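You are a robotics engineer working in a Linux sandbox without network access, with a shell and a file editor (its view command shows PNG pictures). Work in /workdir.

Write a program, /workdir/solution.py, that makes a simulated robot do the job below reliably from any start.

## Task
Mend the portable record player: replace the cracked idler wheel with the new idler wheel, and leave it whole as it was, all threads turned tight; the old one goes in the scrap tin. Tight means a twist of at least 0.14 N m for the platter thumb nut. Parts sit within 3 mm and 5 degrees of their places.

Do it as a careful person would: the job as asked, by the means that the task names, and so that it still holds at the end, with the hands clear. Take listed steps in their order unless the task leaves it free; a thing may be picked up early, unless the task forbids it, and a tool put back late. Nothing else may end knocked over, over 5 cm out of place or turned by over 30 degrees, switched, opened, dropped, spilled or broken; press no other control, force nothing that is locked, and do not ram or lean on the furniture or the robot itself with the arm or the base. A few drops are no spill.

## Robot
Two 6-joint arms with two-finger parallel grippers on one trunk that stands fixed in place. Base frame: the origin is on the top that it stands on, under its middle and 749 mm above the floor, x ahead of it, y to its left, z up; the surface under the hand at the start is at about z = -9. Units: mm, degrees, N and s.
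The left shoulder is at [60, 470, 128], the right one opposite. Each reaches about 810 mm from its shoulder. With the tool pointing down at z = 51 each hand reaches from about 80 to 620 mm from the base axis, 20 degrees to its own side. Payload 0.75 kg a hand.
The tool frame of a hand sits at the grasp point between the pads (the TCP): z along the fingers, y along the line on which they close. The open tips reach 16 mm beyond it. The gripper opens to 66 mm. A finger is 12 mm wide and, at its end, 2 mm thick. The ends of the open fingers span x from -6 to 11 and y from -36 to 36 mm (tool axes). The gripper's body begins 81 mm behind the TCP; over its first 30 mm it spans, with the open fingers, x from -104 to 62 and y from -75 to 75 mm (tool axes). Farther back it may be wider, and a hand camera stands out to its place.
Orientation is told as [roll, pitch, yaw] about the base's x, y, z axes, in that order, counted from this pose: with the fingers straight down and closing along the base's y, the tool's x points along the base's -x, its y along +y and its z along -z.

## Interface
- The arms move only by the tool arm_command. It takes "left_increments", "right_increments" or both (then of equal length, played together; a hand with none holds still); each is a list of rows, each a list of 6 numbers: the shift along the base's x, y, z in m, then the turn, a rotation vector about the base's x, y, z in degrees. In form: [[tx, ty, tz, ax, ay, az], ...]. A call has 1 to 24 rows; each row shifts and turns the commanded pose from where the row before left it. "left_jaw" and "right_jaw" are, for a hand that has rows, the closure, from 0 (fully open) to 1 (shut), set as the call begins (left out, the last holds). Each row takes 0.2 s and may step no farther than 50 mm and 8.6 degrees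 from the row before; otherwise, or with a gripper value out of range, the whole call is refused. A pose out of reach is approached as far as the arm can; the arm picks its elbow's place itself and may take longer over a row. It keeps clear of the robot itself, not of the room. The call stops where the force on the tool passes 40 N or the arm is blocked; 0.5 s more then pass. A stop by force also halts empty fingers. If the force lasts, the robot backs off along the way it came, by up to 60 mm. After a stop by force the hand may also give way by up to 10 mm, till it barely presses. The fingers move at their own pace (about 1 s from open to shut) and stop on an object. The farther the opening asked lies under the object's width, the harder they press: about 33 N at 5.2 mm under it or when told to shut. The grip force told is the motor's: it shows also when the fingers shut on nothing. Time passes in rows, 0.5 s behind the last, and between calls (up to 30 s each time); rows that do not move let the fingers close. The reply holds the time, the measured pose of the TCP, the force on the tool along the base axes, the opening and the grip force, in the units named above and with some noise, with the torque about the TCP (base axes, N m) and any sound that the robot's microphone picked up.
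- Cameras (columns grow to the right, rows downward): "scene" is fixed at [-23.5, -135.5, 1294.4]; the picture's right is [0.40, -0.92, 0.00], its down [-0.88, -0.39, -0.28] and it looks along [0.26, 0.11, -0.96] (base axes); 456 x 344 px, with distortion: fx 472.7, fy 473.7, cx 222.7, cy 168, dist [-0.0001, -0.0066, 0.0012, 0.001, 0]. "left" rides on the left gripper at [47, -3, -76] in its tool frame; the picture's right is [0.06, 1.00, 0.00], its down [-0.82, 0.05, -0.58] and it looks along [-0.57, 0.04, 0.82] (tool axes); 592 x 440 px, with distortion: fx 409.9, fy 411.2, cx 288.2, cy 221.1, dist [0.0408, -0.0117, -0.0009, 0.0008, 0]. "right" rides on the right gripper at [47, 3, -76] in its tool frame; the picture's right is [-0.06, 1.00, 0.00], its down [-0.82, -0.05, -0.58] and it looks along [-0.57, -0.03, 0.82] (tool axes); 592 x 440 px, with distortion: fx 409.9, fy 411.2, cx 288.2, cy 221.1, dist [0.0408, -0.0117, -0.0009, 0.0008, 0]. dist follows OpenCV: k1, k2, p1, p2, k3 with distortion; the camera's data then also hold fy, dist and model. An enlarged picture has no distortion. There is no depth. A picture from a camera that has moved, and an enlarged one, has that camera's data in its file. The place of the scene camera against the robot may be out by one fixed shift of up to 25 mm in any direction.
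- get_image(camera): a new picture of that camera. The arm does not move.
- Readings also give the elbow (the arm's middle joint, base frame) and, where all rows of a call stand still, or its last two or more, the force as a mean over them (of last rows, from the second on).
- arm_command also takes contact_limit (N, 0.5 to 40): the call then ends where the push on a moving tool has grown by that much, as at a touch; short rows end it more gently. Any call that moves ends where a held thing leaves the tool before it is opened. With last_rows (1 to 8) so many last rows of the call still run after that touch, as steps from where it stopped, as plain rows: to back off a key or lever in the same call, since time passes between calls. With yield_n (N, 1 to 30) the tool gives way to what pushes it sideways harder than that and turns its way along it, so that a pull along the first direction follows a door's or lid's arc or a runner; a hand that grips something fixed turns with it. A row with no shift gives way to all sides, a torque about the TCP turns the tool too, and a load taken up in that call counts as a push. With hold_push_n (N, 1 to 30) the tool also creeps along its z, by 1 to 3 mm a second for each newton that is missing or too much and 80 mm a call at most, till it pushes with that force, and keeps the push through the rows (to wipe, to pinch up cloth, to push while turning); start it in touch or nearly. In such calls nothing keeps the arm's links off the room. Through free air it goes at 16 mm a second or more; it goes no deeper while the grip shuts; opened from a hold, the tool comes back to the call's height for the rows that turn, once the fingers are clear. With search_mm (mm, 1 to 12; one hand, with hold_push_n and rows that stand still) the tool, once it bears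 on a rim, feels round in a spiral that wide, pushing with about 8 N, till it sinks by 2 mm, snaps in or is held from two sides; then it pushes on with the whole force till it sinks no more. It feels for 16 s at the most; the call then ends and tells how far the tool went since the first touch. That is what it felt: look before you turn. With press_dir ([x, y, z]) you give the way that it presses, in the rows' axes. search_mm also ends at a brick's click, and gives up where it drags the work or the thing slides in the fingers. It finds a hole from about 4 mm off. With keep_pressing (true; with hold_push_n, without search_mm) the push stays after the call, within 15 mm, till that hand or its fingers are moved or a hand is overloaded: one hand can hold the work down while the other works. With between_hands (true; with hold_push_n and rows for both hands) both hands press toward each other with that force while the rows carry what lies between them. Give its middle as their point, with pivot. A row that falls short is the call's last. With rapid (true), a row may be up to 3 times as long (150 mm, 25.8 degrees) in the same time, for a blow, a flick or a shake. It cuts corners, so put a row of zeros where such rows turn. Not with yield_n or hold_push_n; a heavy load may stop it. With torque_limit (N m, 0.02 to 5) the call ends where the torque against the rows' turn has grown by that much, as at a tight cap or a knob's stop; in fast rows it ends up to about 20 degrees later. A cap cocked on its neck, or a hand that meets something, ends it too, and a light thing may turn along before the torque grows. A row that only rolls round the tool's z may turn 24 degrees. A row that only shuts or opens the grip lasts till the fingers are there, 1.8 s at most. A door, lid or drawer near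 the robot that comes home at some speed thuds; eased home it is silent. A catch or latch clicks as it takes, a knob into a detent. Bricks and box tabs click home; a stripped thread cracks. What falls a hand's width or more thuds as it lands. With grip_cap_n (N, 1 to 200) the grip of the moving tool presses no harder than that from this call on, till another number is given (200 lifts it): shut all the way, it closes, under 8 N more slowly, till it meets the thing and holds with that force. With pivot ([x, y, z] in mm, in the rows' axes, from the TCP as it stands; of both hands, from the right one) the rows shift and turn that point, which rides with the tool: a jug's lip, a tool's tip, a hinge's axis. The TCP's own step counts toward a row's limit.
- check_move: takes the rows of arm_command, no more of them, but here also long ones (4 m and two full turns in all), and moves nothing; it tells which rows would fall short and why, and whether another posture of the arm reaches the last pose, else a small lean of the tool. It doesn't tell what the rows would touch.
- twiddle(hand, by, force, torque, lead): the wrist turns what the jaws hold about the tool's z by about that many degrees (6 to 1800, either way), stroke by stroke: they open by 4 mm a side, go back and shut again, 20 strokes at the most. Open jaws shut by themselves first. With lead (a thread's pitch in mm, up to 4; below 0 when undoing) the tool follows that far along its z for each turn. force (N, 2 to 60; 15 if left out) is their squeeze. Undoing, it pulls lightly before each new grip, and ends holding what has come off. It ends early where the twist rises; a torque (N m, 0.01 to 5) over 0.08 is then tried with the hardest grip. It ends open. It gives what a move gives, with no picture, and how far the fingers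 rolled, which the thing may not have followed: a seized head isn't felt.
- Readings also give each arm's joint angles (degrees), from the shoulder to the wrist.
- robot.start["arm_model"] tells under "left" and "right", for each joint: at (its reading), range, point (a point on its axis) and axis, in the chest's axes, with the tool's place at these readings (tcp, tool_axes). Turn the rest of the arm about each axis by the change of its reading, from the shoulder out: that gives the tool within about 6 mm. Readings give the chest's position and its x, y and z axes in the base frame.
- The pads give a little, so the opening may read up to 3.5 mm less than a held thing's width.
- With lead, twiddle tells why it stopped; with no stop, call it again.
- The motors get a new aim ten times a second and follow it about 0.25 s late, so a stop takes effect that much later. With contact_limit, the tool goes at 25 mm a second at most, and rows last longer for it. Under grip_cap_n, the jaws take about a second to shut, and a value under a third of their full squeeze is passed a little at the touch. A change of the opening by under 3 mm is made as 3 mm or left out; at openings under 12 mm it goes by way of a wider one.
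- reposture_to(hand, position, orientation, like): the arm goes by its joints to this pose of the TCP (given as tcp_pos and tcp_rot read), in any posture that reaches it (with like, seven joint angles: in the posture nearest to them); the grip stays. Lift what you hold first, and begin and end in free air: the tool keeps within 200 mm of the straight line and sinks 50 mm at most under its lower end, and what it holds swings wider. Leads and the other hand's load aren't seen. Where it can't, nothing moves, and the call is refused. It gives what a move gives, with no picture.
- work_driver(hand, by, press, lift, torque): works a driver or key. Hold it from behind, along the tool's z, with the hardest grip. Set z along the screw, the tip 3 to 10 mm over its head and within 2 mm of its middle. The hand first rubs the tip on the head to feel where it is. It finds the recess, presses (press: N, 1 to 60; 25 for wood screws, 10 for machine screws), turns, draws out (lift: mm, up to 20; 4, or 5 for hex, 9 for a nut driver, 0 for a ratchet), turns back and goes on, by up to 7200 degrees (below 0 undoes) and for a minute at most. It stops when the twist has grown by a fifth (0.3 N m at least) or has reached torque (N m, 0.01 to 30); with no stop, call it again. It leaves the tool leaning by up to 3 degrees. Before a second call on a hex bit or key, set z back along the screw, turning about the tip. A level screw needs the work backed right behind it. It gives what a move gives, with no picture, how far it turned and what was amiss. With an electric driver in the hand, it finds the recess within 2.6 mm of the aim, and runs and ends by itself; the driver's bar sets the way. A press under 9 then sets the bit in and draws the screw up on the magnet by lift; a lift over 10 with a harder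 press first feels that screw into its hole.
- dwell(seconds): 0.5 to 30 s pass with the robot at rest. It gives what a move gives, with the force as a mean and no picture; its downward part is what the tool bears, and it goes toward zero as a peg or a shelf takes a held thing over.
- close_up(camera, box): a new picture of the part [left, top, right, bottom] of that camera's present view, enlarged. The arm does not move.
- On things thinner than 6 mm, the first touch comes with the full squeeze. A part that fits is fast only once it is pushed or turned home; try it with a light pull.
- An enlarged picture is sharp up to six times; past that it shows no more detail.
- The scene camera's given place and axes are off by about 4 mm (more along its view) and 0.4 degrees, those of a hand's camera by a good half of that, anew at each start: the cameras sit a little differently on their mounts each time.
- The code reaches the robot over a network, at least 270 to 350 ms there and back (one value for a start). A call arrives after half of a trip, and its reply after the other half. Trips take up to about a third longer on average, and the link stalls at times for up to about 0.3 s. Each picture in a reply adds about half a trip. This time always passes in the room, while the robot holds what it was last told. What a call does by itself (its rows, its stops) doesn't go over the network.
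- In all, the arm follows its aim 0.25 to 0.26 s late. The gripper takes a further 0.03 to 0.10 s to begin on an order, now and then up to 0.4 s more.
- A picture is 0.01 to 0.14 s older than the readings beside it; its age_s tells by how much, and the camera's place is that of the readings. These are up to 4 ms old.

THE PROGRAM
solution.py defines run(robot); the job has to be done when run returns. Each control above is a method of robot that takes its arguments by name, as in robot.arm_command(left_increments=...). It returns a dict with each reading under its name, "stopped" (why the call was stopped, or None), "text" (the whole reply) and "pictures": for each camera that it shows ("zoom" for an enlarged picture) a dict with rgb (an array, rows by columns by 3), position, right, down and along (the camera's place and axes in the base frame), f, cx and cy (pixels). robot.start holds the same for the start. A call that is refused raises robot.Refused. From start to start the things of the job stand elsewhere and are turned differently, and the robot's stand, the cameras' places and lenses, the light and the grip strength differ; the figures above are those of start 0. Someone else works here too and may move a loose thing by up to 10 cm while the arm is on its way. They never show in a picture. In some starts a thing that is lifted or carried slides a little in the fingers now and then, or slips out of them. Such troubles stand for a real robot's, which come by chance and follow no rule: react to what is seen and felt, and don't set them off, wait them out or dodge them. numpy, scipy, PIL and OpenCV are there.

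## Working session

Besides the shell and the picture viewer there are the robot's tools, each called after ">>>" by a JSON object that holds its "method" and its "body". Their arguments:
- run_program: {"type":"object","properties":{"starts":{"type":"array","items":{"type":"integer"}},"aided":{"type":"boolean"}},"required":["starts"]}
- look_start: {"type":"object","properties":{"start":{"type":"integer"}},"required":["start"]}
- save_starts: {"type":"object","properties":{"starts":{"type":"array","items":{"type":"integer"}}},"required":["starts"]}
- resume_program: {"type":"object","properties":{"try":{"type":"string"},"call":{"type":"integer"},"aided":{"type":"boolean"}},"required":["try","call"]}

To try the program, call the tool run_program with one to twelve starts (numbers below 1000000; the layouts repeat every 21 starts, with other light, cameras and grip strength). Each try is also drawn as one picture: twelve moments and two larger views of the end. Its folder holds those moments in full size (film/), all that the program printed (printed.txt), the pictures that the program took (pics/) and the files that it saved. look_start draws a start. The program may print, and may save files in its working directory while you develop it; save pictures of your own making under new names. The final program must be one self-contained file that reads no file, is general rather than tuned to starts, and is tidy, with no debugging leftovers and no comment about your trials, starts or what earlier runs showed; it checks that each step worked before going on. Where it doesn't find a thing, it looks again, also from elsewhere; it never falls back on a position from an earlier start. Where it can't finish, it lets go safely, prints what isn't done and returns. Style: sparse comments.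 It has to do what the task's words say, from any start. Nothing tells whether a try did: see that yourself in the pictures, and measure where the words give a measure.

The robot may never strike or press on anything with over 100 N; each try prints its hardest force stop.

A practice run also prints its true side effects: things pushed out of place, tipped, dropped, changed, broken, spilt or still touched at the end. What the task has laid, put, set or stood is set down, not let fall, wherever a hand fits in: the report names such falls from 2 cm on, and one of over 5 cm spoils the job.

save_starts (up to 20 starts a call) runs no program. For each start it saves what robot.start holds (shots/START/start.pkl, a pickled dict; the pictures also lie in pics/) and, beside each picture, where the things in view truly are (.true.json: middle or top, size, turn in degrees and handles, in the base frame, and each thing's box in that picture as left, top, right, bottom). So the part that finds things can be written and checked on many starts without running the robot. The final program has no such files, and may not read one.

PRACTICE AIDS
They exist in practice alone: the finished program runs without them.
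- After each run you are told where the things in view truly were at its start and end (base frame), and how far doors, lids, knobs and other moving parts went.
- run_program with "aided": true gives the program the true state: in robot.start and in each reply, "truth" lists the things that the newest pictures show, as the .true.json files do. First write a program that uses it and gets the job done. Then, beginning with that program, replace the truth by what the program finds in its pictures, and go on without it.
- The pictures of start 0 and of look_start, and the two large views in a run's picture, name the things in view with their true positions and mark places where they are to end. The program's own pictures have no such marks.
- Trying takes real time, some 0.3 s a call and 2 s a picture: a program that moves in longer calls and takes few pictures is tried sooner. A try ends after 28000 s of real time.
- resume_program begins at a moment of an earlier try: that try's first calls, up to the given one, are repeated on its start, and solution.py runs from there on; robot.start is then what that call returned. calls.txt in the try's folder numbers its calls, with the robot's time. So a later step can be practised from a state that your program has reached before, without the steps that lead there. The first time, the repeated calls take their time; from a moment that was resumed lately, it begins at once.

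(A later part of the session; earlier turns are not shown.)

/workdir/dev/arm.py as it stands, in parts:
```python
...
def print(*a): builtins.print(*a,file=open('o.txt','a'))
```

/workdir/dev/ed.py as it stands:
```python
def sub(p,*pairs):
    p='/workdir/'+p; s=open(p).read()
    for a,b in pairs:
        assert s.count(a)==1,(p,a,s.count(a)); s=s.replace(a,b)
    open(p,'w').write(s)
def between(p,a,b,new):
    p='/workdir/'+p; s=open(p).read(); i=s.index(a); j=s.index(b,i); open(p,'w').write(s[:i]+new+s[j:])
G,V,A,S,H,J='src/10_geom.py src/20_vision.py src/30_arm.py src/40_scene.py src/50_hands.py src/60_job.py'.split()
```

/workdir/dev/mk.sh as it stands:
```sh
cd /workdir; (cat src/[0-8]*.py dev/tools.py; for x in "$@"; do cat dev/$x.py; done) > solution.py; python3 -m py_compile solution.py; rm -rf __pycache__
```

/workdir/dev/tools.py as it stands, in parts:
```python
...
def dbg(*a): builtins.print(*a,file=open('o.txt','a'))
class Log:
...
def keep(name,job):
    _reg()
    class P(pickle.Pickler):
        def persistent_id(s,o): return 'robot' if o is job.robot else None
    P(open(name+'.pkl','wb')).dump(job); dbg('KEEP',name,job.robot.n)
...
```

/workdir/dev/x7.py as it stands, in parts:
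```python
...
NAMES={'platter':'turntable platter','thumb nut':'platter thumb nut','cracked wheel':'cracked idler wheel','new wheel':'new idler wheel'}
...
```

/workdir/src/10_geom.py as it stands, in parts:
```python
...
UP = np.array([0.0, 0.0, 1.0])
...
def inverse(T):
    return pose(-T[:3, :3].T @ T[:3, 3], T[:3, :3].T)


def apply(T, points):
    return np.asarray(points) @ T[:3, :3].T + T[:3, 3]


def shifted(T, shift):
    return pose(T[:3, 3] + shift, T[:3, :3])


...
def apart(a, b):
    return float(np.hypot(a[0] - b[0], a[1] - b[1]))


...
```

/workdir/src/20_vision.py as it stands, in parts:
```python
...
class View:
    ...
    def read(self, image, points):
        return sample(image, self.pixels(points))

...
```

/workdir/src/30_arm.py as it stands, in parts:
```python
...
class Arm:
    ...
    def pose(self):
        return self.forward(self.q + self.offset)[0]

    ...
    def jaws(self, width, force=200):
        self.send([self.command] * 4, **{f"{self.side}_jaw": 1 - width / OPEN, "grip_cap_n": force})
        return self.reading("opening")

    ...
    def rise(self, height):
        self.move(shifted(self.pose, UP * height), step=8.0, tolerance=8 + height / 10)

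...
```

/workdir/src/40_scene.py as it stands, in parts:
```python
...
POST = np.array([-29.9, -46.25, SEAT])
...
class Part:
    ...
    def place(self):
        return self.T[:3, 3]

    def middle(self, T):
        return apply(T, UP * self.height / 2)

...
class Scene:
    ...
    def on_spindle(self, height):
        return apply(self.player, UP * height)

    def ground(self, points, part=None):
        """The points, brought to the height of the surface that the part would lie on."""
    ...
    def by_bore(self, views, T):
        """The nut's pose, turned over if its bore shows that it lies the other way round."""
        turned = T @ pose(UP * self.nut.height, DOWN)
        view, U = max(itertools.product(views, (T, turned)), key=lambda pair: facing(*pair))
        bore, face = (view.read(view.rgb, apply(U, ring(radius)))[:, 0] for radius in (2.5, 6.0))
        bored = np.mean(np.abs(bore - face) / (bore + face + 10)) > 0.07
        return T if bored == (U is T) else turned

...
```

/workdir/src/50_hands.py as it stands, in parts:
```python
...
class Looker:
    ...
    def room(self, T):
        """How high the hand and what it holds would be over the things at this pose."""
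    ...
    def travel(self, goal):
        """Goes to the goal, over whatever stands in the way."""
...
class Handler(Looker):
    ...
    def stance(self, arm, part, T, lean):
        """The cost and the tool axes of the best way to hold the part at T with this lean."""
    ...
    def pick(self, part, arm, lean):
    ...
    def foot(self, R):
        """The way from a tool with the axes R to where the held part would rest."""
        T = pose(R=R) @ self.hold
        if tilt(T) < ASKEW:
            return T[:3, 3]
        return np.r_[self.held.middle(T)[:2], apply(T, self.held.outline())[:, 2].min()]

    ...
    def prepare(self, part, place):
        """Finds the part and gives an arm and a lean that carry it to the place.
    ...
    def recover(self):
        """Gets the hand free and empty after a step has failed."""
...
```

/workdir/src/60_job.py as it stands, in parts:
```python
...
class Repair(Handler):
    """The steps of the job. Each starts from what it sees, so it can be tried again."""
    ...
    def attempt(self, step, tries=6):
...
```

```bash
cd /workdir && python3 - <<'E'
exec(open('/workdir/dev/ed.py').read())
sub(S,('''        """The nut's pose, turned over if its bore shows that it lies the other way round."""
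''','''        """The nut's pose, turned over if its bore shows that it lies the other way round."""
        if apart(self.nut.middle(T), self.on_spindle(0)) < 3:
            return pose(self.nut.middle(T) - UP * self.nut.height / 2)
'''))
E
cat > dev/toss.py <<'E'
# dev only: lets parts fall at odd places and checks that they are got back
def run(robot):
    robot=Log(robot); w=Repair(robot); sc=w.scene
    rng=np.random.default_rng(int(abs(robot.start['left_tcp_pos'][0]*10+robot.start['right_tcp_pos'][1]*1000)))
    def toss(part,where,back):
        def go():
            arm,lean=w.prepare(part,where); w.pick(part,arm,lean)
            R=w.stance(arm,part,pose(sc.ground(where,part)),lean+(rng.uniform(-30,30) if part is sc.nut and rng.random()<.6 else 0))[1]
            G=pose(where-w.foot(R),R); G=shifted(G,UP*max(0,10-w.room(G))); w.travel(G)
            dbg('  !! DROP stopped',part.name,apply(inverse(sc.player)@arm.pose,w.hold[:3,3]).round())
            arm.jaws(part.width+8); arm.rise(25); arm.jaws(0); w.recover()
        if not w.attempt(go,2): print('FAILED toss'); return False
        t=w.arm.reply['t']; ok=w.attempt(back,4); T=robot.truth.get(NAMES[part.name],{})
        dbg('  !! BACK stopped',ok,T.get('centre'),T.get('tilt'),round(w.arm.reply['t']-t))
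        if not ok: print('FAILED back',part.name)
        return ok
    def on(x,y,z): return apply(sc.player,[rng.uniform(*x),rng.uniform(*y),rng.uniform(*z)])
    try:
        for f in (w.survey,w.find_bench,w.find_spares,w.take_nut_off): w.attempt(f,3)
        keep('k3',w)
        if 'nut' in TOSS:
            for k in range(6):
                if not toss(sc.nut,on((-7,7),(-7,7),(116,124)) if k%2==0 else on((-80,70),(-95,0),(118,124)),w.clear_nut_away): break
        if 'wheel' in TOSS:
            for f in (w.take_platter_off,w.find_old_wheel): w.attempt(f,3)
            def way(a,b,lo,hi):
                p=a+(b-a)*rng.uniform(lo,hi)+rng.uniform(-12,12,3); p[2]=sc.level+rng.uniform(95,122); return p
            post=apply(sc.player,POST); new=sc.new.place.copy()
            (all(toss(sc.old,way(post,sc.tin[:3,3],*r),w.scrap_old_wheel) for r in ((0,.05),(.35,.65),(.75,.95)))
             and all(toss(sc.new,way(post,new,*r),w.fit_new_wheel) for r in ((.4,.8),(0,.05)))
             and all(toss(sc.platter,way(sc.on_spindle(0),w.bench,*r),w.put_platter_back) for r in ((.4,.9),(0,.4))))
        w.attempt(w.withdraw)
    except Exception: dbg(traceback.format_exc()); raise
TOSS=['nut']
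E
sh dev/mk.sh x7 toss
```

```text
(no output)
```

>>> {"method": "run_program", "body": {"starts": [131,134,135,136,137,139], "aided": true}}

```text
start 131: the program crashed; ended at 94 s after 48 calls; force stops 0; side effects: none; picture: runs/027_start131/film.png
truly, at the start (base frame, mm): portable record player middle [342.0, 78.0, 59.0], turned -77.0 degrees; new idler wheel middle [299.0, -257.0, 17.0], turned -92.0 degrees; turntable platter middle [342.0, 114.0, 88.0], turned -77.0 degrees; platter thumb nut middle [342.0, 114.0, 111.0], turned -77.0 degrees; phono scrap top [433.0, -299.0, 9.0], turned -91.0 degrees; record player project board middle [363.0, -18.0, 7.0], turned -91.0 degrees; scrap tin middle [433.0, -299.0, 16.0], turned -91.0 degrees; record player leaflet middle [633.0, -22.0, 129.0], turned -91.0 degrees
truly, at the end (base frame, mm): portable record player middle [342.0, 78.0, 59.0], turned -77.0 degrees; new idler wheel middle [299.0, -257.0, 17.0], turned -92.0 degrees; turntable platter middle [342.0, 114.0, 88.0], turned -77.0 degrees; platter thumb nut middle [342.0, 114.0, 111.0], turned -77.0 degrees; phono scrap top [433.0, -299.0, 9.0], turned -91.0 degrees; scrap tin middle [433.0, -299.0, 16.0], turned -91.0 degrees; record player project board middle [363.0, -18.0, 7.0], turned -91.0 degrees; record player leaflet middle [633.0, -22.0, 129.0], turned -91.0 degrees
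Traceback (most recent call last):
  File "solution.py", line 1598, in run
    for f in (w.survey,w.find_bench,w.find_spares,w.take_nut_off): w.attempt(f,3)
                                                                   ~~~~~~~~~^^^^^
  File "solution.py", line 1473, in attempt
    step()
    ~~~~^^
  File "solution.py", line 1320, in take_nut_off
    self.find_upright(self.scene.nut)
    ~~~~~~~~~~~~~~~~~^^^^^^^^^^^^^^^^
  File "solution.py", line 1206, in find_upright
    self.locate(part, arm)
    ~~~~~~~~~~~^^^^^^^^^^^
  File "solution.py", line 1555, in g
    A=[getattr(x,'name',None) or getattr(x,'side',None) or (np.round(x,1) if np.ndim(x)<2 else 'R') for x in a]
                                                            ~~~~~~~~^^^^^
TypeError: unsupported operand type(s) for *: 'NoneType' and 'float'

start 134: the program crashed; ended at 102 s after 49 calls; force stops 0; side effects: none; picture: runs/027_start134/film.png
truly, at the start (base frame, mm): portable record player middle [354.0, -10.0, 61.0], turned -112.0 degrees; new idler wheel middle [291.0, -245.0, 19.0], turned -94.0 degrees; turntable platter middle [374.0, 20.0, 90.0], turned -112.0 degrees; platter thumb nut middle [374.0, 20.0, 113.0], turned -112.0 degrees; phono scrap top [283.0, -340.0, 11.0], turned -91.0 degrees; scrap tin middle [283.0, -340.0, 18.0], turned -91.0 degrees; record player project board middle [362.0, -8.0, 9.0], turned -93.0 degrees
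truly, at the end (base frame, mm): portable record player middle [354.0, -10.0, 61.0], turned -112.0 degrees; new idler wheel middle [291.0, -245.0, 19.0], turned -94.0 degrees; turntable platter middle [374.0, 20.0, 90.0], turned -112.0 degrees; platter thumb nut middle [374.0, 20.0, 113.0], turned -112.0 degrees; phono scrap top [283.0, -340.0, 11.0], turned -91.0 degrees; scrap tin middle [283.0, -340.0, 18.0], turned -91.0 degrees; record player project board middle [362.0, -8.0, 9.0], turned -93.0 degrees
Traceback (most recent call last):
  File "solution.py", line 1598, in run
    for f in (w.survey,w.find_bench,w.find_spares,w.take_nut_off): w.attempt(f,3)
                                                                   ~~~~~~~~~^^^^^
  File "solution.py", line 1473, in attempt
    step()
    ~~~~^^
  File "solution.py", line 1320, in take_nut_off
    self.find_upright(self.scene.nut)
    ~~~~~~~~~~~~~~~~~^^^^^^^^^^^^^^^^
  File "solution.py", line 1206, in find_upright
    self.locate(part, arm)
    ~~~~~~~~~~~^^^^^^^^^^^
  File "solution.py", line 1555, in g
    A=[getattr(x,'name',None) or getattr(x,'side',None) or (np.round(x,1) if np.ndim(x)<2 else 'R') for x in a]
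                                                            ~~~~~~~~^^^^^
TypeError: unsupported operand type(s) for *: 'NoneType' and 'float'

start 135: the program crashed; ended at 93 s after 48 calls; force stops 0; side effects: none; picture: runs/027_start135/film.png
truly, at the start (base frame, mm): portable record player middle [373.0, -91.0, 55.0], turned -84.0 degrees; new idler wheel middle [289.0, -297.0, 13.0], turned -96.0 degrees; turntable platter middle [378.0, -56.0, 84.0], turned -84.0 degrees; platter thumb nut middle [378.0, -56.0, 107.0], turned -84.0 degrees; phono scrap top [420.0, -348.0, 5.0], turned -95.0 degrees; scrap tin middle [420.0, -348.0, 12.0], turned -95.0 degrees; record player project board middle [369.0, -63.0, 3.0], turned -95.0 degrees
truly, at the end (base frame, mm): portable record player middle [373.0, -91.0, 55.0], turned -84.0 degrees; new idler wheel middle [289.0, -297.0, 13.0], turned -96.0 degrees; turntable platter middle [378.0, -56.0, 84.0], turned -84.0 degrees; platter thumb nut middle [378.0, -56.0, 107.0], turned -84.0 degrees; phono scrap top [420.0, -348.0, 5.0], turned -95.0 degrees; scrap tin middle [420.0, -348.0, 12.0], turned -95.0 degrees; record player project board middle [369.0, -63.0, 3.0], turned -95.0 degrees; record player leaflet middle [648.0, -132.0, 124.0], turned -95.0 degrees
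Traceback (most recent call last):
  File "solution.py", line 1598, in run
    for f in (w.survey,w.find_bench,w.find_spares,w.take_nut_off): w.attempt(f,3)
                                                                   ~~~~~~~~~^^^^^
  File "solution.py", line 1473, in attempt
    step()
    ~~~~^^
  File "solution.py", line 1320, in take_nut_off
    self.find_upright(self.scene.nut)
    ~~~~~~~~~~~~~~~~~^^^^^^^^^^^^^^^^
  File "solution.py", line 1206, in find_upright
    self.locate(part, arm)
    ~~~~~~~~~~~^^^^^^^^^^^
  File "solution.py", line 1555, in g
    A=[getattr(x,'name',None) or getattr(x,'side',None) or (np.round(x,1) if np.ndim(x)<2 else 'R') for x in a]
                                                            ~~~~~~~~^^^^^
TypeError: unsupported operand type(s) for *: 'NoneType' and 'float'

start 136: the program crashed; ended at 104 s after 48 calls; force stops 0; side effects: none; picture: runs/027_start136/film.png
truly, at the start (base frame, mm): portable record player middle [356.0, -40.0, 54.0], turned -81.0 degrees; new idler wheel middle [314.0, -231.0, 12.0], turned -89.0 degrees; turntable platter middle [358.0, -4.0, 83.0], turned -81.0 degrees; platter thumb nut middle [358.0, -4.0, 106.0], turned -81.0 degrees; phono scrap top [451.0, -266.0, 4.0], turned -88.0 degrees; scrap tin middle [451.0, -266.0, 11.0], turned -88.0 degrees; record player project board middle [365.0, 11.0, 2.0], turned -88.0 degrees; record player leaflet middle [641.0, 43.0, 123.0], turned -88.0 degrees
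truly, at the end (base frame, mm): portable record player middle [356.0, -40.0, 54.0], turned -81.0 degrees; new idler wheel middle [314.0, -231.0, 12.0], turned -89.0 degrees; turntable platter middle [358.0, -4.0, 83.0], turned -81.0 degrees; platter thumb nut middle [358.0, -4.0, 106.0], turned -81.0 degrees; phono scrap top [451.0, -266.0, 4.0], turned -88.0 degrees; scrap tin middle [451.0, -266.0, 11.0], turned -88.0 degrees; record player project board middle [365.0, 11.0, 2.0], turned -88.0 degrees
Traceback (most recent call last):
  File "solution.py", line 1598, in run
    for f in (w.survey,w.find_bench,w.find_spares,w.take_nut_off): w.attempt(f,3)
                                                                   ~~~~~~~~~^^^^^
  File "solution.py", line 1473, in attempt
    step()
    ~~~~^^
  File "solution.py", line 1320, in take_nut_off
    self.find_upright(self.scene.nut)
    ~~~~~~~~~~~~~~~~~^^^^^^^^^^^^^^^^
  File "solution.py", line 1206, in find_upright
    self.locate(part, arm)
    ~~~~~~~~~~~^^^^^^^^^^^
  File "solution.py", line 1555, in g
    A=[getattr(x,'name',None) or getattr(x,'side',None) or (np.round(x,1) if np.ndim(x)<2 else 'R') for x in a]
                                                            ~~~~~~~~^^^^^
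TypeError: unsupported operand type(s) for *: 'NoneType' and 'float'

start 137: the program crashed; ended at 101 s after 52 calls; force stops 0; side effects: none; picture: runs/027_start137/film.png
truly, at the start (base frame, mm): portable record player middle [338.0, 71.0, 56.0], turned -66.0 degrees; new idler wheel middle [311.0, -300.0, 14.0], turned -85.0 degrees; turntable platter middle [331.0, 106.0, 85.0], turned -66.0 degrees; platter thumb nut middle [331.0, 106.0, 108.0], turned -66.0 degrees; phono scrap top [281.0, -196.0, 6.0], turned 34.0 degrees; scrap tin middle [281.0, -196.0, 13.0], turned 34.0 degrees; record player project board middle [345.0, -55.0, 4.0], turned -84.0 degrees; record player leaflet middle [620.0, 38.0, 126.0], turned -85.0 degrees
truly, at the end (base frame, mm): portable record player middle [338.0, 71.0, 56.0], turned -66.0 degrees; new idler wheel middle [311.0, -300.0, 14.0], turned -85.0 degrees; turntable platter middle [331.0, 106.0, 85.0], turned -66.0 degrees; platter thumb nut middle [331.0, 106.0, 108.0], turned -66.0 degrees; phono scrap top [281.0, -196.0, 6.0], turned 34.0 degrees; scrap tin middle [281.0, -196.0, 13.0], turned 34.0 degrees; record player project board middle [345.0, -55.0, 4.0], turned -84.0 degrees
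Traceback (most recent call last):
  File "solution.py", line 1598, in run
    for f in (w.survey,w.find_bench,w.find_spares,w.take_nut_off): w.attempt(f,3)
                                                                   ~~~~~~~~~^^^^^
  File "solution.py", line 1473, in attempt
    step()
    ~~~~^^
  File "solution.py", line 1320, in take_nut_off
    self.find_upright(self.scene.nut)
    ~~~~~~~~~~~~~~~~~^^^^^^^^^^^^^^^^
  File "solution.py", line 1206, in find_upright
    self.locate(part, arm)
    ~~~~~~~~~~~^^^^^^^^^^^
  File "solution.py", line 1555, in g
    A=[getattr(x,'name',None) or getattr(x,'side',None) or (np.round(x,1) if np.ndim(x)<2 else 'R') for x in a]
                                                            ~~~~~~~~^^^^^
TypeError: unsupported operand type(s) for *: 'NoneType' and 'float'

start 139: the program crashed; ended at 99 s after 48 calls; force stops 0; side effects: none; picture: runs/027_start139/film.png
truly, at the start (base frame, mm): portable record player middle [359.0, 21.0, 59.0], turned -75.0 degrees; new idler wheel middle [297.0, -245.0, 17.0], turned -94.0 degrees; turntable platter middle [358.0, 57.0, 88.0], turned -75.0 degrees; platter thumb nut middle [358.0, 57.0, 110.0], turned -75.0 degrees; phono scrap top [430.0, -291.0, 9.0], turned -93.0 degrees; record player project board middle [369.0, -8.0, 7.0], turned -93.0 degrees; scrap tin middle [430.0, -291.0, 16.0], turned -93.0 degrees; record player leaflet middle [651.0, 24.0, 128.0], turned -92.0 degrees
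truly, at the end (base frame, mm): portable record player middle [359.0, 21.0, 59.0], turned -75.0 degrees; new idler wheel middle [297.0, -245.0, 17.0], turned -94.0 degrees; turntable platter middle [358.0, 57.0, 88.0], turned -75.0 degrees; platter thumb nut middle [358.0, 57.0, 110.0], turned -75.0 degrees; phono scrap top [430.0, -291.0, 9.0], turned -93.0 degrees; scrap tin middle [430.0, -291.0, 16.0], turned -93.0 degrees; record player project board middle [369.0, -8.0, 7.0], turned -93.0 degrees
Traceback (most recent call last):
  File "solution.py", line 1598, in run
    for f in (w.survey,w.find_bench,w.find_spares,w.take_nut_off): w.attempt(f,3)
                                                                   ~~~~~~~~~^^^^^
  File "solution.py", line 1473, in attempt
    step()
    ~~~~^^
  File "solution.py", line 1320, in take_nut_off
    self.find_upright(self.scene.nut)
    ~~~~~~~~~~~~~~~~~^^^^^^^^^^^^^^^^
  File "solution.py", line 1206, in find_upright
    self.locate(part, arm)
    ~~~~~~~~~~~^^^^^^^^^^^
  File "solution.py", line 1555, in g
    A=[getattr(x,'name',None) or getattr(x,'side',None) or (np.round(x,1) if np.ndim(x)<2 else 'R') for x in a]
                                                            ~~~~~~~~^^^^^
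TypeError: unsupported operand type(s) for *: 'NoneType' and 'float'
```

```bash
cd /workdir; cat dev/x7.py; cat dev/mk.sh; cat dev/toss.py; wc -l src/*.py
```

```text
def _trace(cls,names):
    for n in names:
        def mk(n,f):
            def g(s,*a,**k):
                A=[getattr(x,'name',None) or getattr(x,'side',None) or (np.round(x,1) if np.ndim(x)<2 else 'R') for x in a]
                dbg('>',n,*A)
                if n=='recover': s.arm.look()
                try: r=f(s,*a,**k)
                except Trouble as e: dbg('< TROUBLE',n,e); raise
                if n in('sink','turn_nut','tighten_nut','prepare'): dbg('<',n,r if n!='prepare' else (r[0].side,r[1]))
                if n=='locate': t=s.robot.truth.get(NAMES[a[0].name],{}); dbg('  located',a[0].name,(a[0].place-UP*s.scene.level).round(1),'tilt %.1f'%tilt(a[0].T),'true',t.get('centre'),t.get('tilt'))
                if n=='see_hold': dbg('< hold',s.held.name,s.hold[:3,3].round(1),np.degrees(s.hold[:2,2]).round(1),'true tilt',s.robot.truth.get(NAMES[s.held.name],{}).get('tilt'))
                return r
            return g
        setattr(cls,n,mk(n,getattr(cls,n)))
NAMES={'platter':'turntable platter','thumb nut':'platter thumb nut','cracked wheel':'cracked idler wheel','new wheel':'new idler wheel'}
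_trace(Repair,'locate locate_tin locate_works pick see_hold sink release set_down prepare recover start_nut tighten_nut unscrew turn_nut'.split())
RESUME=None
def run(robot):
    robot=Log(robot); first=0
    if RESUME: w=back(robot,RESUME); first=int(RESUME.split('/k')[1])
    else: w=Repair(robot)
    try:
        for i,(step,words) in list(enumerate(w.steps()))[first:]:
            keep('k%d'%i,w); dbg('=====',words)
            if not w.attempt(step,3): print('FAILED',words); break
        else: print('DONE')
        w.attempt(w.withdraw)
    except Exception: dbg(traceback.format_exc()); raise
cd /workdir; (cat src/[0-8]*.py dev/tools.py; for x in "$@"; do cat dev/$x.py; done) > solution.py; python3 -m py_compile solution.py; rm -rf __pycache__
# dev only: lets parts fall at odd places and checks that they are got back
def run(robot):
    robot=Log(robot); w=Repair(robot); sc=w.scene
    rng=np.random.default_rng(int(abs(robot.start['left_tcp_pos'][0]*10+robot.start['right_tcp_pos'][1]*1000)))
    def toss(part,where,back):
        def go():
            arm,lean=w.prepare(part,where); w.pick(part,arm,lean)
            R=w.stance(arm,part,pose(sc.ground(where,part)),lean+(rng.uniform(-30,30) if part is sc.nut and rng.random()<.6 else 0))[1]
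            G=pose(where-w.foot(R),R); G=shifted(G,UP*max(0,10-w.room(G))); w.travel(G)
            dbg('  !! DROP stopped',part.name,apply(inverse(sc.player)@arm.pose,w.hold[:3,3]).round())
            arm.jaws(part.width+8); arm.rise(25); arm.jaws(0); w.recover()
        if not w.attempt(go,2): print('FAILED toss'); return False
        t=w.arm.reply['t']; ok=w.attempt(back,4); T=robot.truth.get(NAMES[part.name],{})
        dbg('  !! BACK stopped',ok,T.get('centre'),T.get('tilt'),round(w.arm.reply['t']-t))
        if not ok: print('FAILED back',part.name)
        return ok
    def on(x,y,z): return apply(sc.player,[rng.uniform(*x),rng.uniform(*y),rng.uniform(*z)])
    try:
        for f in (w.survey,w.find_bench,w.find_spares,w.take_nut_off): w.attempt(f,3)
        keep('k3',w)
        if 'nut' in TOSS:
            for k in range(6):
                if not toss(sc.nut,on((-7,7),(-7,7),(116,124)) if k%2==0 else on((-80,70),(-95,0),(118,124)),w.clear_nut_away): break
        if 'wheel' in TOSS:
            for f in (w.take_platter_off,w.find_old_wheel): w.attempt(f,3)
            def way(a,b,lo,hi):
                p=a+(b-a)*rng.uniform(lo,hi)+rng.uniform(-12,12,3); p[2]=sc.level+rng.uniform(95,122); return p
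            post=apply(sc.player,POST); new=sc.new.place.copy()
            (all(toss(sc.old,way(post,sc.tin[:3,3],*r),w.scrap_old_wheel) for r in ((0,.05),(.35,.65),(.75,.95)))
             and all(toss(sc.new,way(post,new,*r),w.fit_new_wheel) for r in ((.4,.8),(0,.05)))
             and all(toss(sc.platter,way(sc.on_spindle(0),w.bench,*r),w.put_platter_back) for r in ((.4,.9),(0,.4))))
        w.attempt(w.withdraw)
    except Exception: dbg(traceback.format_exc()); raise
TOSS=['nut']
   88 src/10_geom.py
  241 src/20_vision.py
  281 src/30_arm.py
  250 src/40_scene.py
  393 src/50_hands.py
  242 src/60_job.py
   12 src/90_run.py
 1507 total
```

```bash
cd /workdir; cat src/10_geom.py src/20_vision.py
```

```text
"""Replaces the idler wheel of the portable record player.

Lengths are in mm. Poses are 4x4 matrices in the base frame, corrected by a calibration
that both hand cameras make on the platter's rings. A part's origin is the middle of its foot.
"""
import contextlib
import copy
import itertools

import cv2
import numpy as np
from scipy.ndimage import gaussian_filter1d
from scipy.optimize import least_squares
from scipy.spatial.transform import Rotation

UP = np.array([0.0, 0.0, 1.0])
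DOWN = np.diag([-1.0, 1.0, -1.0])
OPEN = 66.0
TIP = 16.0


class Trouble(Exception):
    """A step did not work out."""


class Stopped(Trouble):
    """The robot cut a move short."""


class Askew(Trouble):
    """The held part does not show where it should."""


# ---------------------------------------------------------------- geometry

def turn(vector):
    return cv2.Rodrigues(np.asarray(vector, float))[0]


def turn_of(R):
    return Rotation.from_matrix(R).as_rotvec()


def pose(p=(0, 0, 0), R=np.eye(3)):
    T = np.eye(4)
    T[:3, :3], T[:3, 3] = R, p
    return T


def inverse(T):
    return pose(-T[:3, :3].T @ T[:3, 3], T[:3, :3].T)


def apply(T, points):
    return np.asarray(points) @ T[:3, :3].T + T[:3, 3]


def shifted(T, shift):
    return pose(T[:3, 3] + shift, T[:3, :3])


def unit(v):
    v = np.asarray(v, float)
    return v / np.maximum(np.linalg.norm(v, axis=-1, keepdims=True), 1e-9)


def apart(a, b):
    return float(np.hypot(a[0] - b[0], a[1] - b[1]))


def tilt(T):
    return float(np.degrees(np.arccos(np.clip(T[2, 2], -1, 1))))


def tipping(axis):
    """The least turn that brings the vertical onto the axis."""
    return turn(unit(np.cross(UP, axis)) * np.arccos(np.clip(axis[2], -1, 1)))


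def aim(yaw, lean=0.0):
    """Tool axes with the fingers down, leaning toward the heading yaw."""
    return Rotation.from_euler("yz", [-lean, yaw], degrees=True).as_matrix() @ DOWN


def grid(*axes):
    return np.stack(np.meshgrid(*axes), -1).reshape(-1, len(axes)).astype(float)


# ---------------------------------------------------------------- pictures

GREY, GOLD, YELLOW, BLUE = range(4)
BEIGE = np.float32([188, 175, 141])
LAYERS = np.float32([[0.33, 0.33, 0.33], [0.5, 0.5, -1.3], [0.5, 0.5, -0.6], [-0.3, 0, 1.2]])


class View:
    """A picture, brought to a standard brightness, with its lens and the camera's pose."""

    def __init__(self, picture):
        rgb = np.float32(picture["rgb"])
        self.rgb = rgb * np.float32(BEIGE[1] / max(np.percentile(rgb[::4, ::4, 1], 85), 10))
        self.layers = self.rgb @ LAYERS.T
        self.free = np.ones(self.rgb.shape[:2], np.float32)
        self.f = np.array([picture["f"], picture.get("fy", picture["f"])])
        self.c = np.array([picture["cx"], picture["cy"]])
        self.dist = np.array(picture.get("dist", np.zeros(5)), float)
        axes = np.array([picture["right"], picture["down"], picture["along"]]).T
        self.T = pose(picture["position"], Rotation.from_matrix(axes).as_matrix())

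    def pixels(self, points):
        P = apply(inverse(self.T), points)
        depth = np.maximum(P[..., 2], 1.0)
        x, y = P[..., 0] / depth, P[..., 1] / depth
        k1, k2, p1, p2, k3 = self.dist
        r = np.minimum(x * x + y * y, 1.5)
        g = 1 + r * (k1 + r * (k2 + r * k3)) + np.clip(2 * (p1 * y + p2 * x), -0.1, 0.1)
        return np.stack([x * g + p2 * r, y * g + p1 * r], -1) * self.f + self.c

    def rays(self, uv):
        K = np.array([[self.f[0], 0, self.c[0]], [0, self.f[1], self.c[1]], [0, 0, 1]])
        n = cv2.undistortPoints(np.asarray(uv, float).reshape(-1, 1, 2), K, self.dist)[:, 0]
        return unit(np.c_[n, np.ones(len(n))]) @ self.T[:3, :3].T

    def scale(self, point):
        return self.f[0] / max(apply(inverse(self.T), point)[2], 30.0)

    def read(self, image, points):
        return sample(image, self.pixels(points))

    def sees(self, points):
        return self.read(self.free, points) > 0.99

    def blue(self, points):
        colour = self.read(self.rgb, points)
        return np.clip((colour[..., 2] / (colour[..., 0] + 4) - 1) / 0.15, -1, 1)

    def blue_share(self, points):
        seen = self.sees(points)
        return np.sum(self.blue(points)[seen] > 0) / max(seen.sum(), 1)

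    def beige(self, points):
        colour = self.read(self.rgb, points) / BEIGE
        return (colour.min(-1) > 0.55) & (colour.min(-1) > 0.8 * colour.max(-1))

    def hide(self, corners):
        hull = cv2.convexHull(np.clip(self.pixels(corners), -2e4, 2e4).astype(np.int32))
        cv2.fillConvexPoly(self.free, hull, 0)


def sample(image, uv):
    flat = uv.reshape(-1, 2).astype(np.float32)
    rows = np.resize(flat, (len(flat) // 1024 + 1, 1024, 2))
    values = cv2.remap(image, rows, None, cv2.INTER_LINEAR).reshape(-1, *image.shape[2:])
    return values[:len(flat)].reshape(uv.shape[:-1] + image.shape[2:])


def ring(radius, z=0.0, count=48):
    a = np.arange(count) * 2 * np.pi / count
    return np.c_[radius * np.cos(a), radius * np.sin(a), np.full(count, z)]


def edge_rows(points, outward, along, layer, sign):
    """Edge samples; sign tells whether the layer grows (+1) or falls (-1) outward."""
    return np.hstack([np.broadcast_to(c, (len(points), np.shape(c)[-1]))
                      for c in (points, outward, along, [layer, sign])])


class Turned:
    """The visible edges of a turned part."""

    def __init__(self, circles, walls=(), solids=()):
        self.circles, self.walls, self.solids = circles, walls, solids

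    def edges(self, eye):
        rows = []
        for radius, z, layer, sign in self.circles:
            out = ring(1.0, count=48 if radius > 8 else 20)
            rows.append(edge_rows(out * radius + UP * z, out, np.cross(UP, out), layer, sign))
        for radius, low, high, layer, sign in self.walls:
            out = ring(1.0, count=48 if radius > 8 else 20)
            for z, face_shows in ((low, eye[2] < low), (high, eye[2] > high)):
                rim = out[(out @ eye > radius) != face_shows]
                rows.append(edge_rows(rim * radius + UP * z, rim, np.cross(UP, rim), layer, sign))
            off_axis = np.hypot(eye[0], eye[1])
            for side in (-1, 1) if off_axis > 1.5 * radius else ():
                a = np.arctan2(eye[1], eye[0]) + side * np.arccos(radius / off_axis)
                out = np.array([np.cos(a), np.sin(a), 0])
                line = out * radius + np.outer(np.arange(low + 1, high, 2.0), UP)
                rows.append(edge_rows(line, out, UP, layer, sign))
        rows = np.vstack(rows)
        for radius, low, high in self.solids:
            P, ray = rows[:, :3], eye - rows[:, :3]
            enter, leave = np.sort((np.array([[low + 0.1], [high - 0.1]]) - P[:, 2]) / ray[:, 2], 0)
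            nearest = -np.sum(P[:, :2] * ray[:, :2], 1) / (np.sum(ray[:, :2] ** 2, 1) + 1e-9)
            t = np.clip(nearest, np.maximum(enter, 0), leave)
            inside = np.hypot(*(P + t[:, None] * ray)[:, :2].T) < radius - 0.03
            rows = rows[~(inside & (leave > 0))]
        return rows


def contrast(view, shape, T, shifts, width):
    """How well the shape's edges show in the picture at each of the shifted places."""
    if len(shifts) > 4000:
        return np.concatenate([contrast(view, shape, T, half, width) for half in np.array_split(shifts, 2)])
    E = shape.edges(apply(inverse(T), view.T[:3, 3]))
    E = E[np.linspace(0, len(E) - 1, min(len(E), 70)).astype(int)]
    outer, inner = (view.pixels(apply(T, E[:, :3] + side * width * E[:, 3:6]) + shifts[:, None])
                    for side in (1, -1))
    step = sample(view.layers, outer) - sample(view.layers, inner)
    step = step[:, np.arange(len(E)), E[:, 9].astype(int)] * E[:, 10]
    return (np.tanh(step / 25) * sample(view.free, outer) * sample(view.free, inner)).mean(1)


def edge_offsets(view, uv, normal, E, span):
    t = np.arange(-span - 3, span + 3.01, 0.5)
    line = uv[:, None] + normal[:, None] * t[:, None]
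    i = np.arange(len(E))
    profile = sample(view.layers, line)[i, :, E[:, 9].astype(int)] * E[:, 10:11]
    slope = gaussian_filter1d(profile, 1.6, axis=1, order=1) * 2
    k = np.argmax(slope[:, 5:-5], 1) + 5
    a, b, c = slope[i, k - 1], slope[i, k], slope[i, k + 1]
    seen = sample(view.free, line[:, [2, len(t) // 2, -3]]).min(1) > 0.99
    found = seen & (b >= a) & (b >= c) & (b > 2.0)
    return t[k] + found * 0.25 * (a - c) / np.minimum(a - 2 * b + c, -1e-6), found, seen


def fit(view, shape, T, search=4.0, height=0.02, slant=0.02):
    """Fits a shape's pose to a picture, and gives the share of its edges that agree.

    search, height and slant tell how far it may be off sideways, in height and in degrees.
    """
    start = T
    pitch = max(0.8, 1.2 / view.scale(T[:3, 3]))
    if search:
        span = np.arange(-search, search + 0.01, pitch)
        sight = unit(view.T[:3, 3] - T[:3, 3])
        depths = np.linspace(-height, height, 2 * int(min(height / 2.5, 5)) + 1) * (height >= 2.5)
        shifts = grid(span, span, depths) @ np.array([[1, 0, 0], [0, 1, 0], sight])
        T = shifted(T, shifts[np.argmax(contrast(view, shape, T, shifts, 1.2 * pitch))])
    scale = view.scale(T[:3, 3])
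    share = 0.0
    for span in (2.0, 1.5, 1.0, 0.6, 0.4):
        span = max(span * scale, 1.5 + span)
        E = shape.edges(apply(inverse(T), view.T[:3, 3]))
        uv, out, ahead = (view.pixels(apply(T, E[:, :3] + 0.1 * d)) for d in (0, E[:, 3:6], E[:, 6:9]))
        normal = unit(ahead - uv)[:, ::-1] * [1, -1]
        normal *= np.sign(np.sum((out - uv) * normal, 1))[:, None]
        offset, found, seen = edge_offsets(view, uv, normal, E, span)
        if found.sum() < 10:
            return T, 0.0

        def moved(x):
            return pose(T[:3, 3] + x[:3], T[:3, :3] @ turn([x[3] / 50, x[4] / 50, 0]))

        def misfit(x):
            U = moved(x)
            gap = np.sum((view.pixels(apply(U, E[:, :3])) - uv) * normal, 1) - offset
            return gap + x[5] * E[:, 10]

        x = np.zeros(6)
        for _ in range(3):
            weight = found / np.sqrt(1 + (misfit(x) / (0.25 * span)) ** 2)

            def residual(y):
                U = moved(y)
                return np.r_[misfit(y) * weight / 1.5, (U[2, 3] - start[2, 3]) / height,
                             np.degrees(U[:3, 2] - start[:3, 2]) / slant, y[5] / 0.3, y[:2] / 20]

            r = residual(x)
            J = np.array([(residual(x + 0.01 * e) - r) / 0.01 for e in np.eye(6)]).T
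            x -= np.linalg.lstsq(J, r, rcond=None)[0]
        agree = found & (np.abs(misfit(x)) < max(0.7, 0.2 * scale))
        share = agree.sum() / max(seen.sum(), 0.45 * len(E))
        T = moved(x)
    return T, share


def peaks(places, score, least, count):
    best = []
    while len(best) < count and np.any(score > least):
        best.append(places[np.argmax(score)])
        score = score * (np.linalg.norm(places - best[-1], axis=1) > 15)
    return best


def scan(view, shape, places, count=4):
    """The few of the places where the shape shows best."""
    places = places[view.sees(places)]
    score = np.zeros(len(places))
    tiles = (places // 70) @ [1, 100, 10000]
    for tile in np.unique(tiles):
        chosen = tiles == tile
        middle = places[chosen].mean(0)
        score[chosen] = contrast(view, shape, pose(middle), places[chosen] - middle, 2.5)
    return peaks(places, score, 0.15, count)


def patches(view, mask, places, radius, count):
    """The few of the places that show deepest in the mask, by the radius at least."""
    depth = view.read(cv2.distanceTransform(np.uint8(mask * view.free), cv2.DIST_L2, 5), places)
    return peaks(places, depth * np.linalg.norm(places - view.T[:3, 3], axis=1) / view.f[0], radius, count)


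def circle_poses(view, uv, radius, z):
    """Poses of a part whose circle of this radius, z above its foot, would show at the pixels."""
    rays = view.rays(uv)
    frame = tipping(unit(rays.mean(0)))
    local = rays @ frame
    middle, (a, b), angle = cv2.fitEllipse(np.float32(1000 * local[:, :2] / local[:, 2:]))
    R = turn(UP * np.radians(angle))[:2, :2]
    onto_circle = np.diag([2 / max(a, 1), 2 / max(b, 1)]) @ R.T @ np.c_[1000 * np.eye(2), np.negative(middle)]
    (low, mid, high), axes = np.linalg.eigh(onto_circle.T @ onto_circle - np.outer(UP, UP))
    ahead, across = frame @ axes[:, 0] * np.sign(axes[2, 0]), frame @ axes[:, 2]
    g, h = np.sqrt([(high - mid) / (high - low), (mid - low) / (high - low)])
    for side in (-1, 1):
        centre = radius / np.sqrt(-low * high) * (side * low * g * across + high * h * ahead)
        axis = -side * g * across - h * ahead
        yield pose(view.T[:3, 3] + centre - z * axis, tipping(axis))


def slanted_poses(view, shape, mask, radii, z):
    """Poses of the shape that fit the mask's round patches, the best first."""
    outlines = cv2.findContours(np.uint8(mask), cv2.RETR_LIST, cv2.CHAIN_APPROX_NONE)[0]
    free = cv2.erode(view.free, np.ones((5, 5)), borderValue=0)
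    outlines = [uv[:, 0][free[uv[:, 0, 1], uv[:, 0, 0]] > 0] for uv in outlines]
    poses = [T for uv in sorted(outlines, key=len)[-40:] if len(uv) > 40
             for radius in radii for T in circle_poses(view, uv, radius, z)
             if tilt(T) < 80 and np.linalg.norm((T - view.T)[:3, 3]) < 500]
    return sorted(poses, key=lambda T: -contrast(view, shape, T, np.zeros((1, 3)), 2.0)[0])
```

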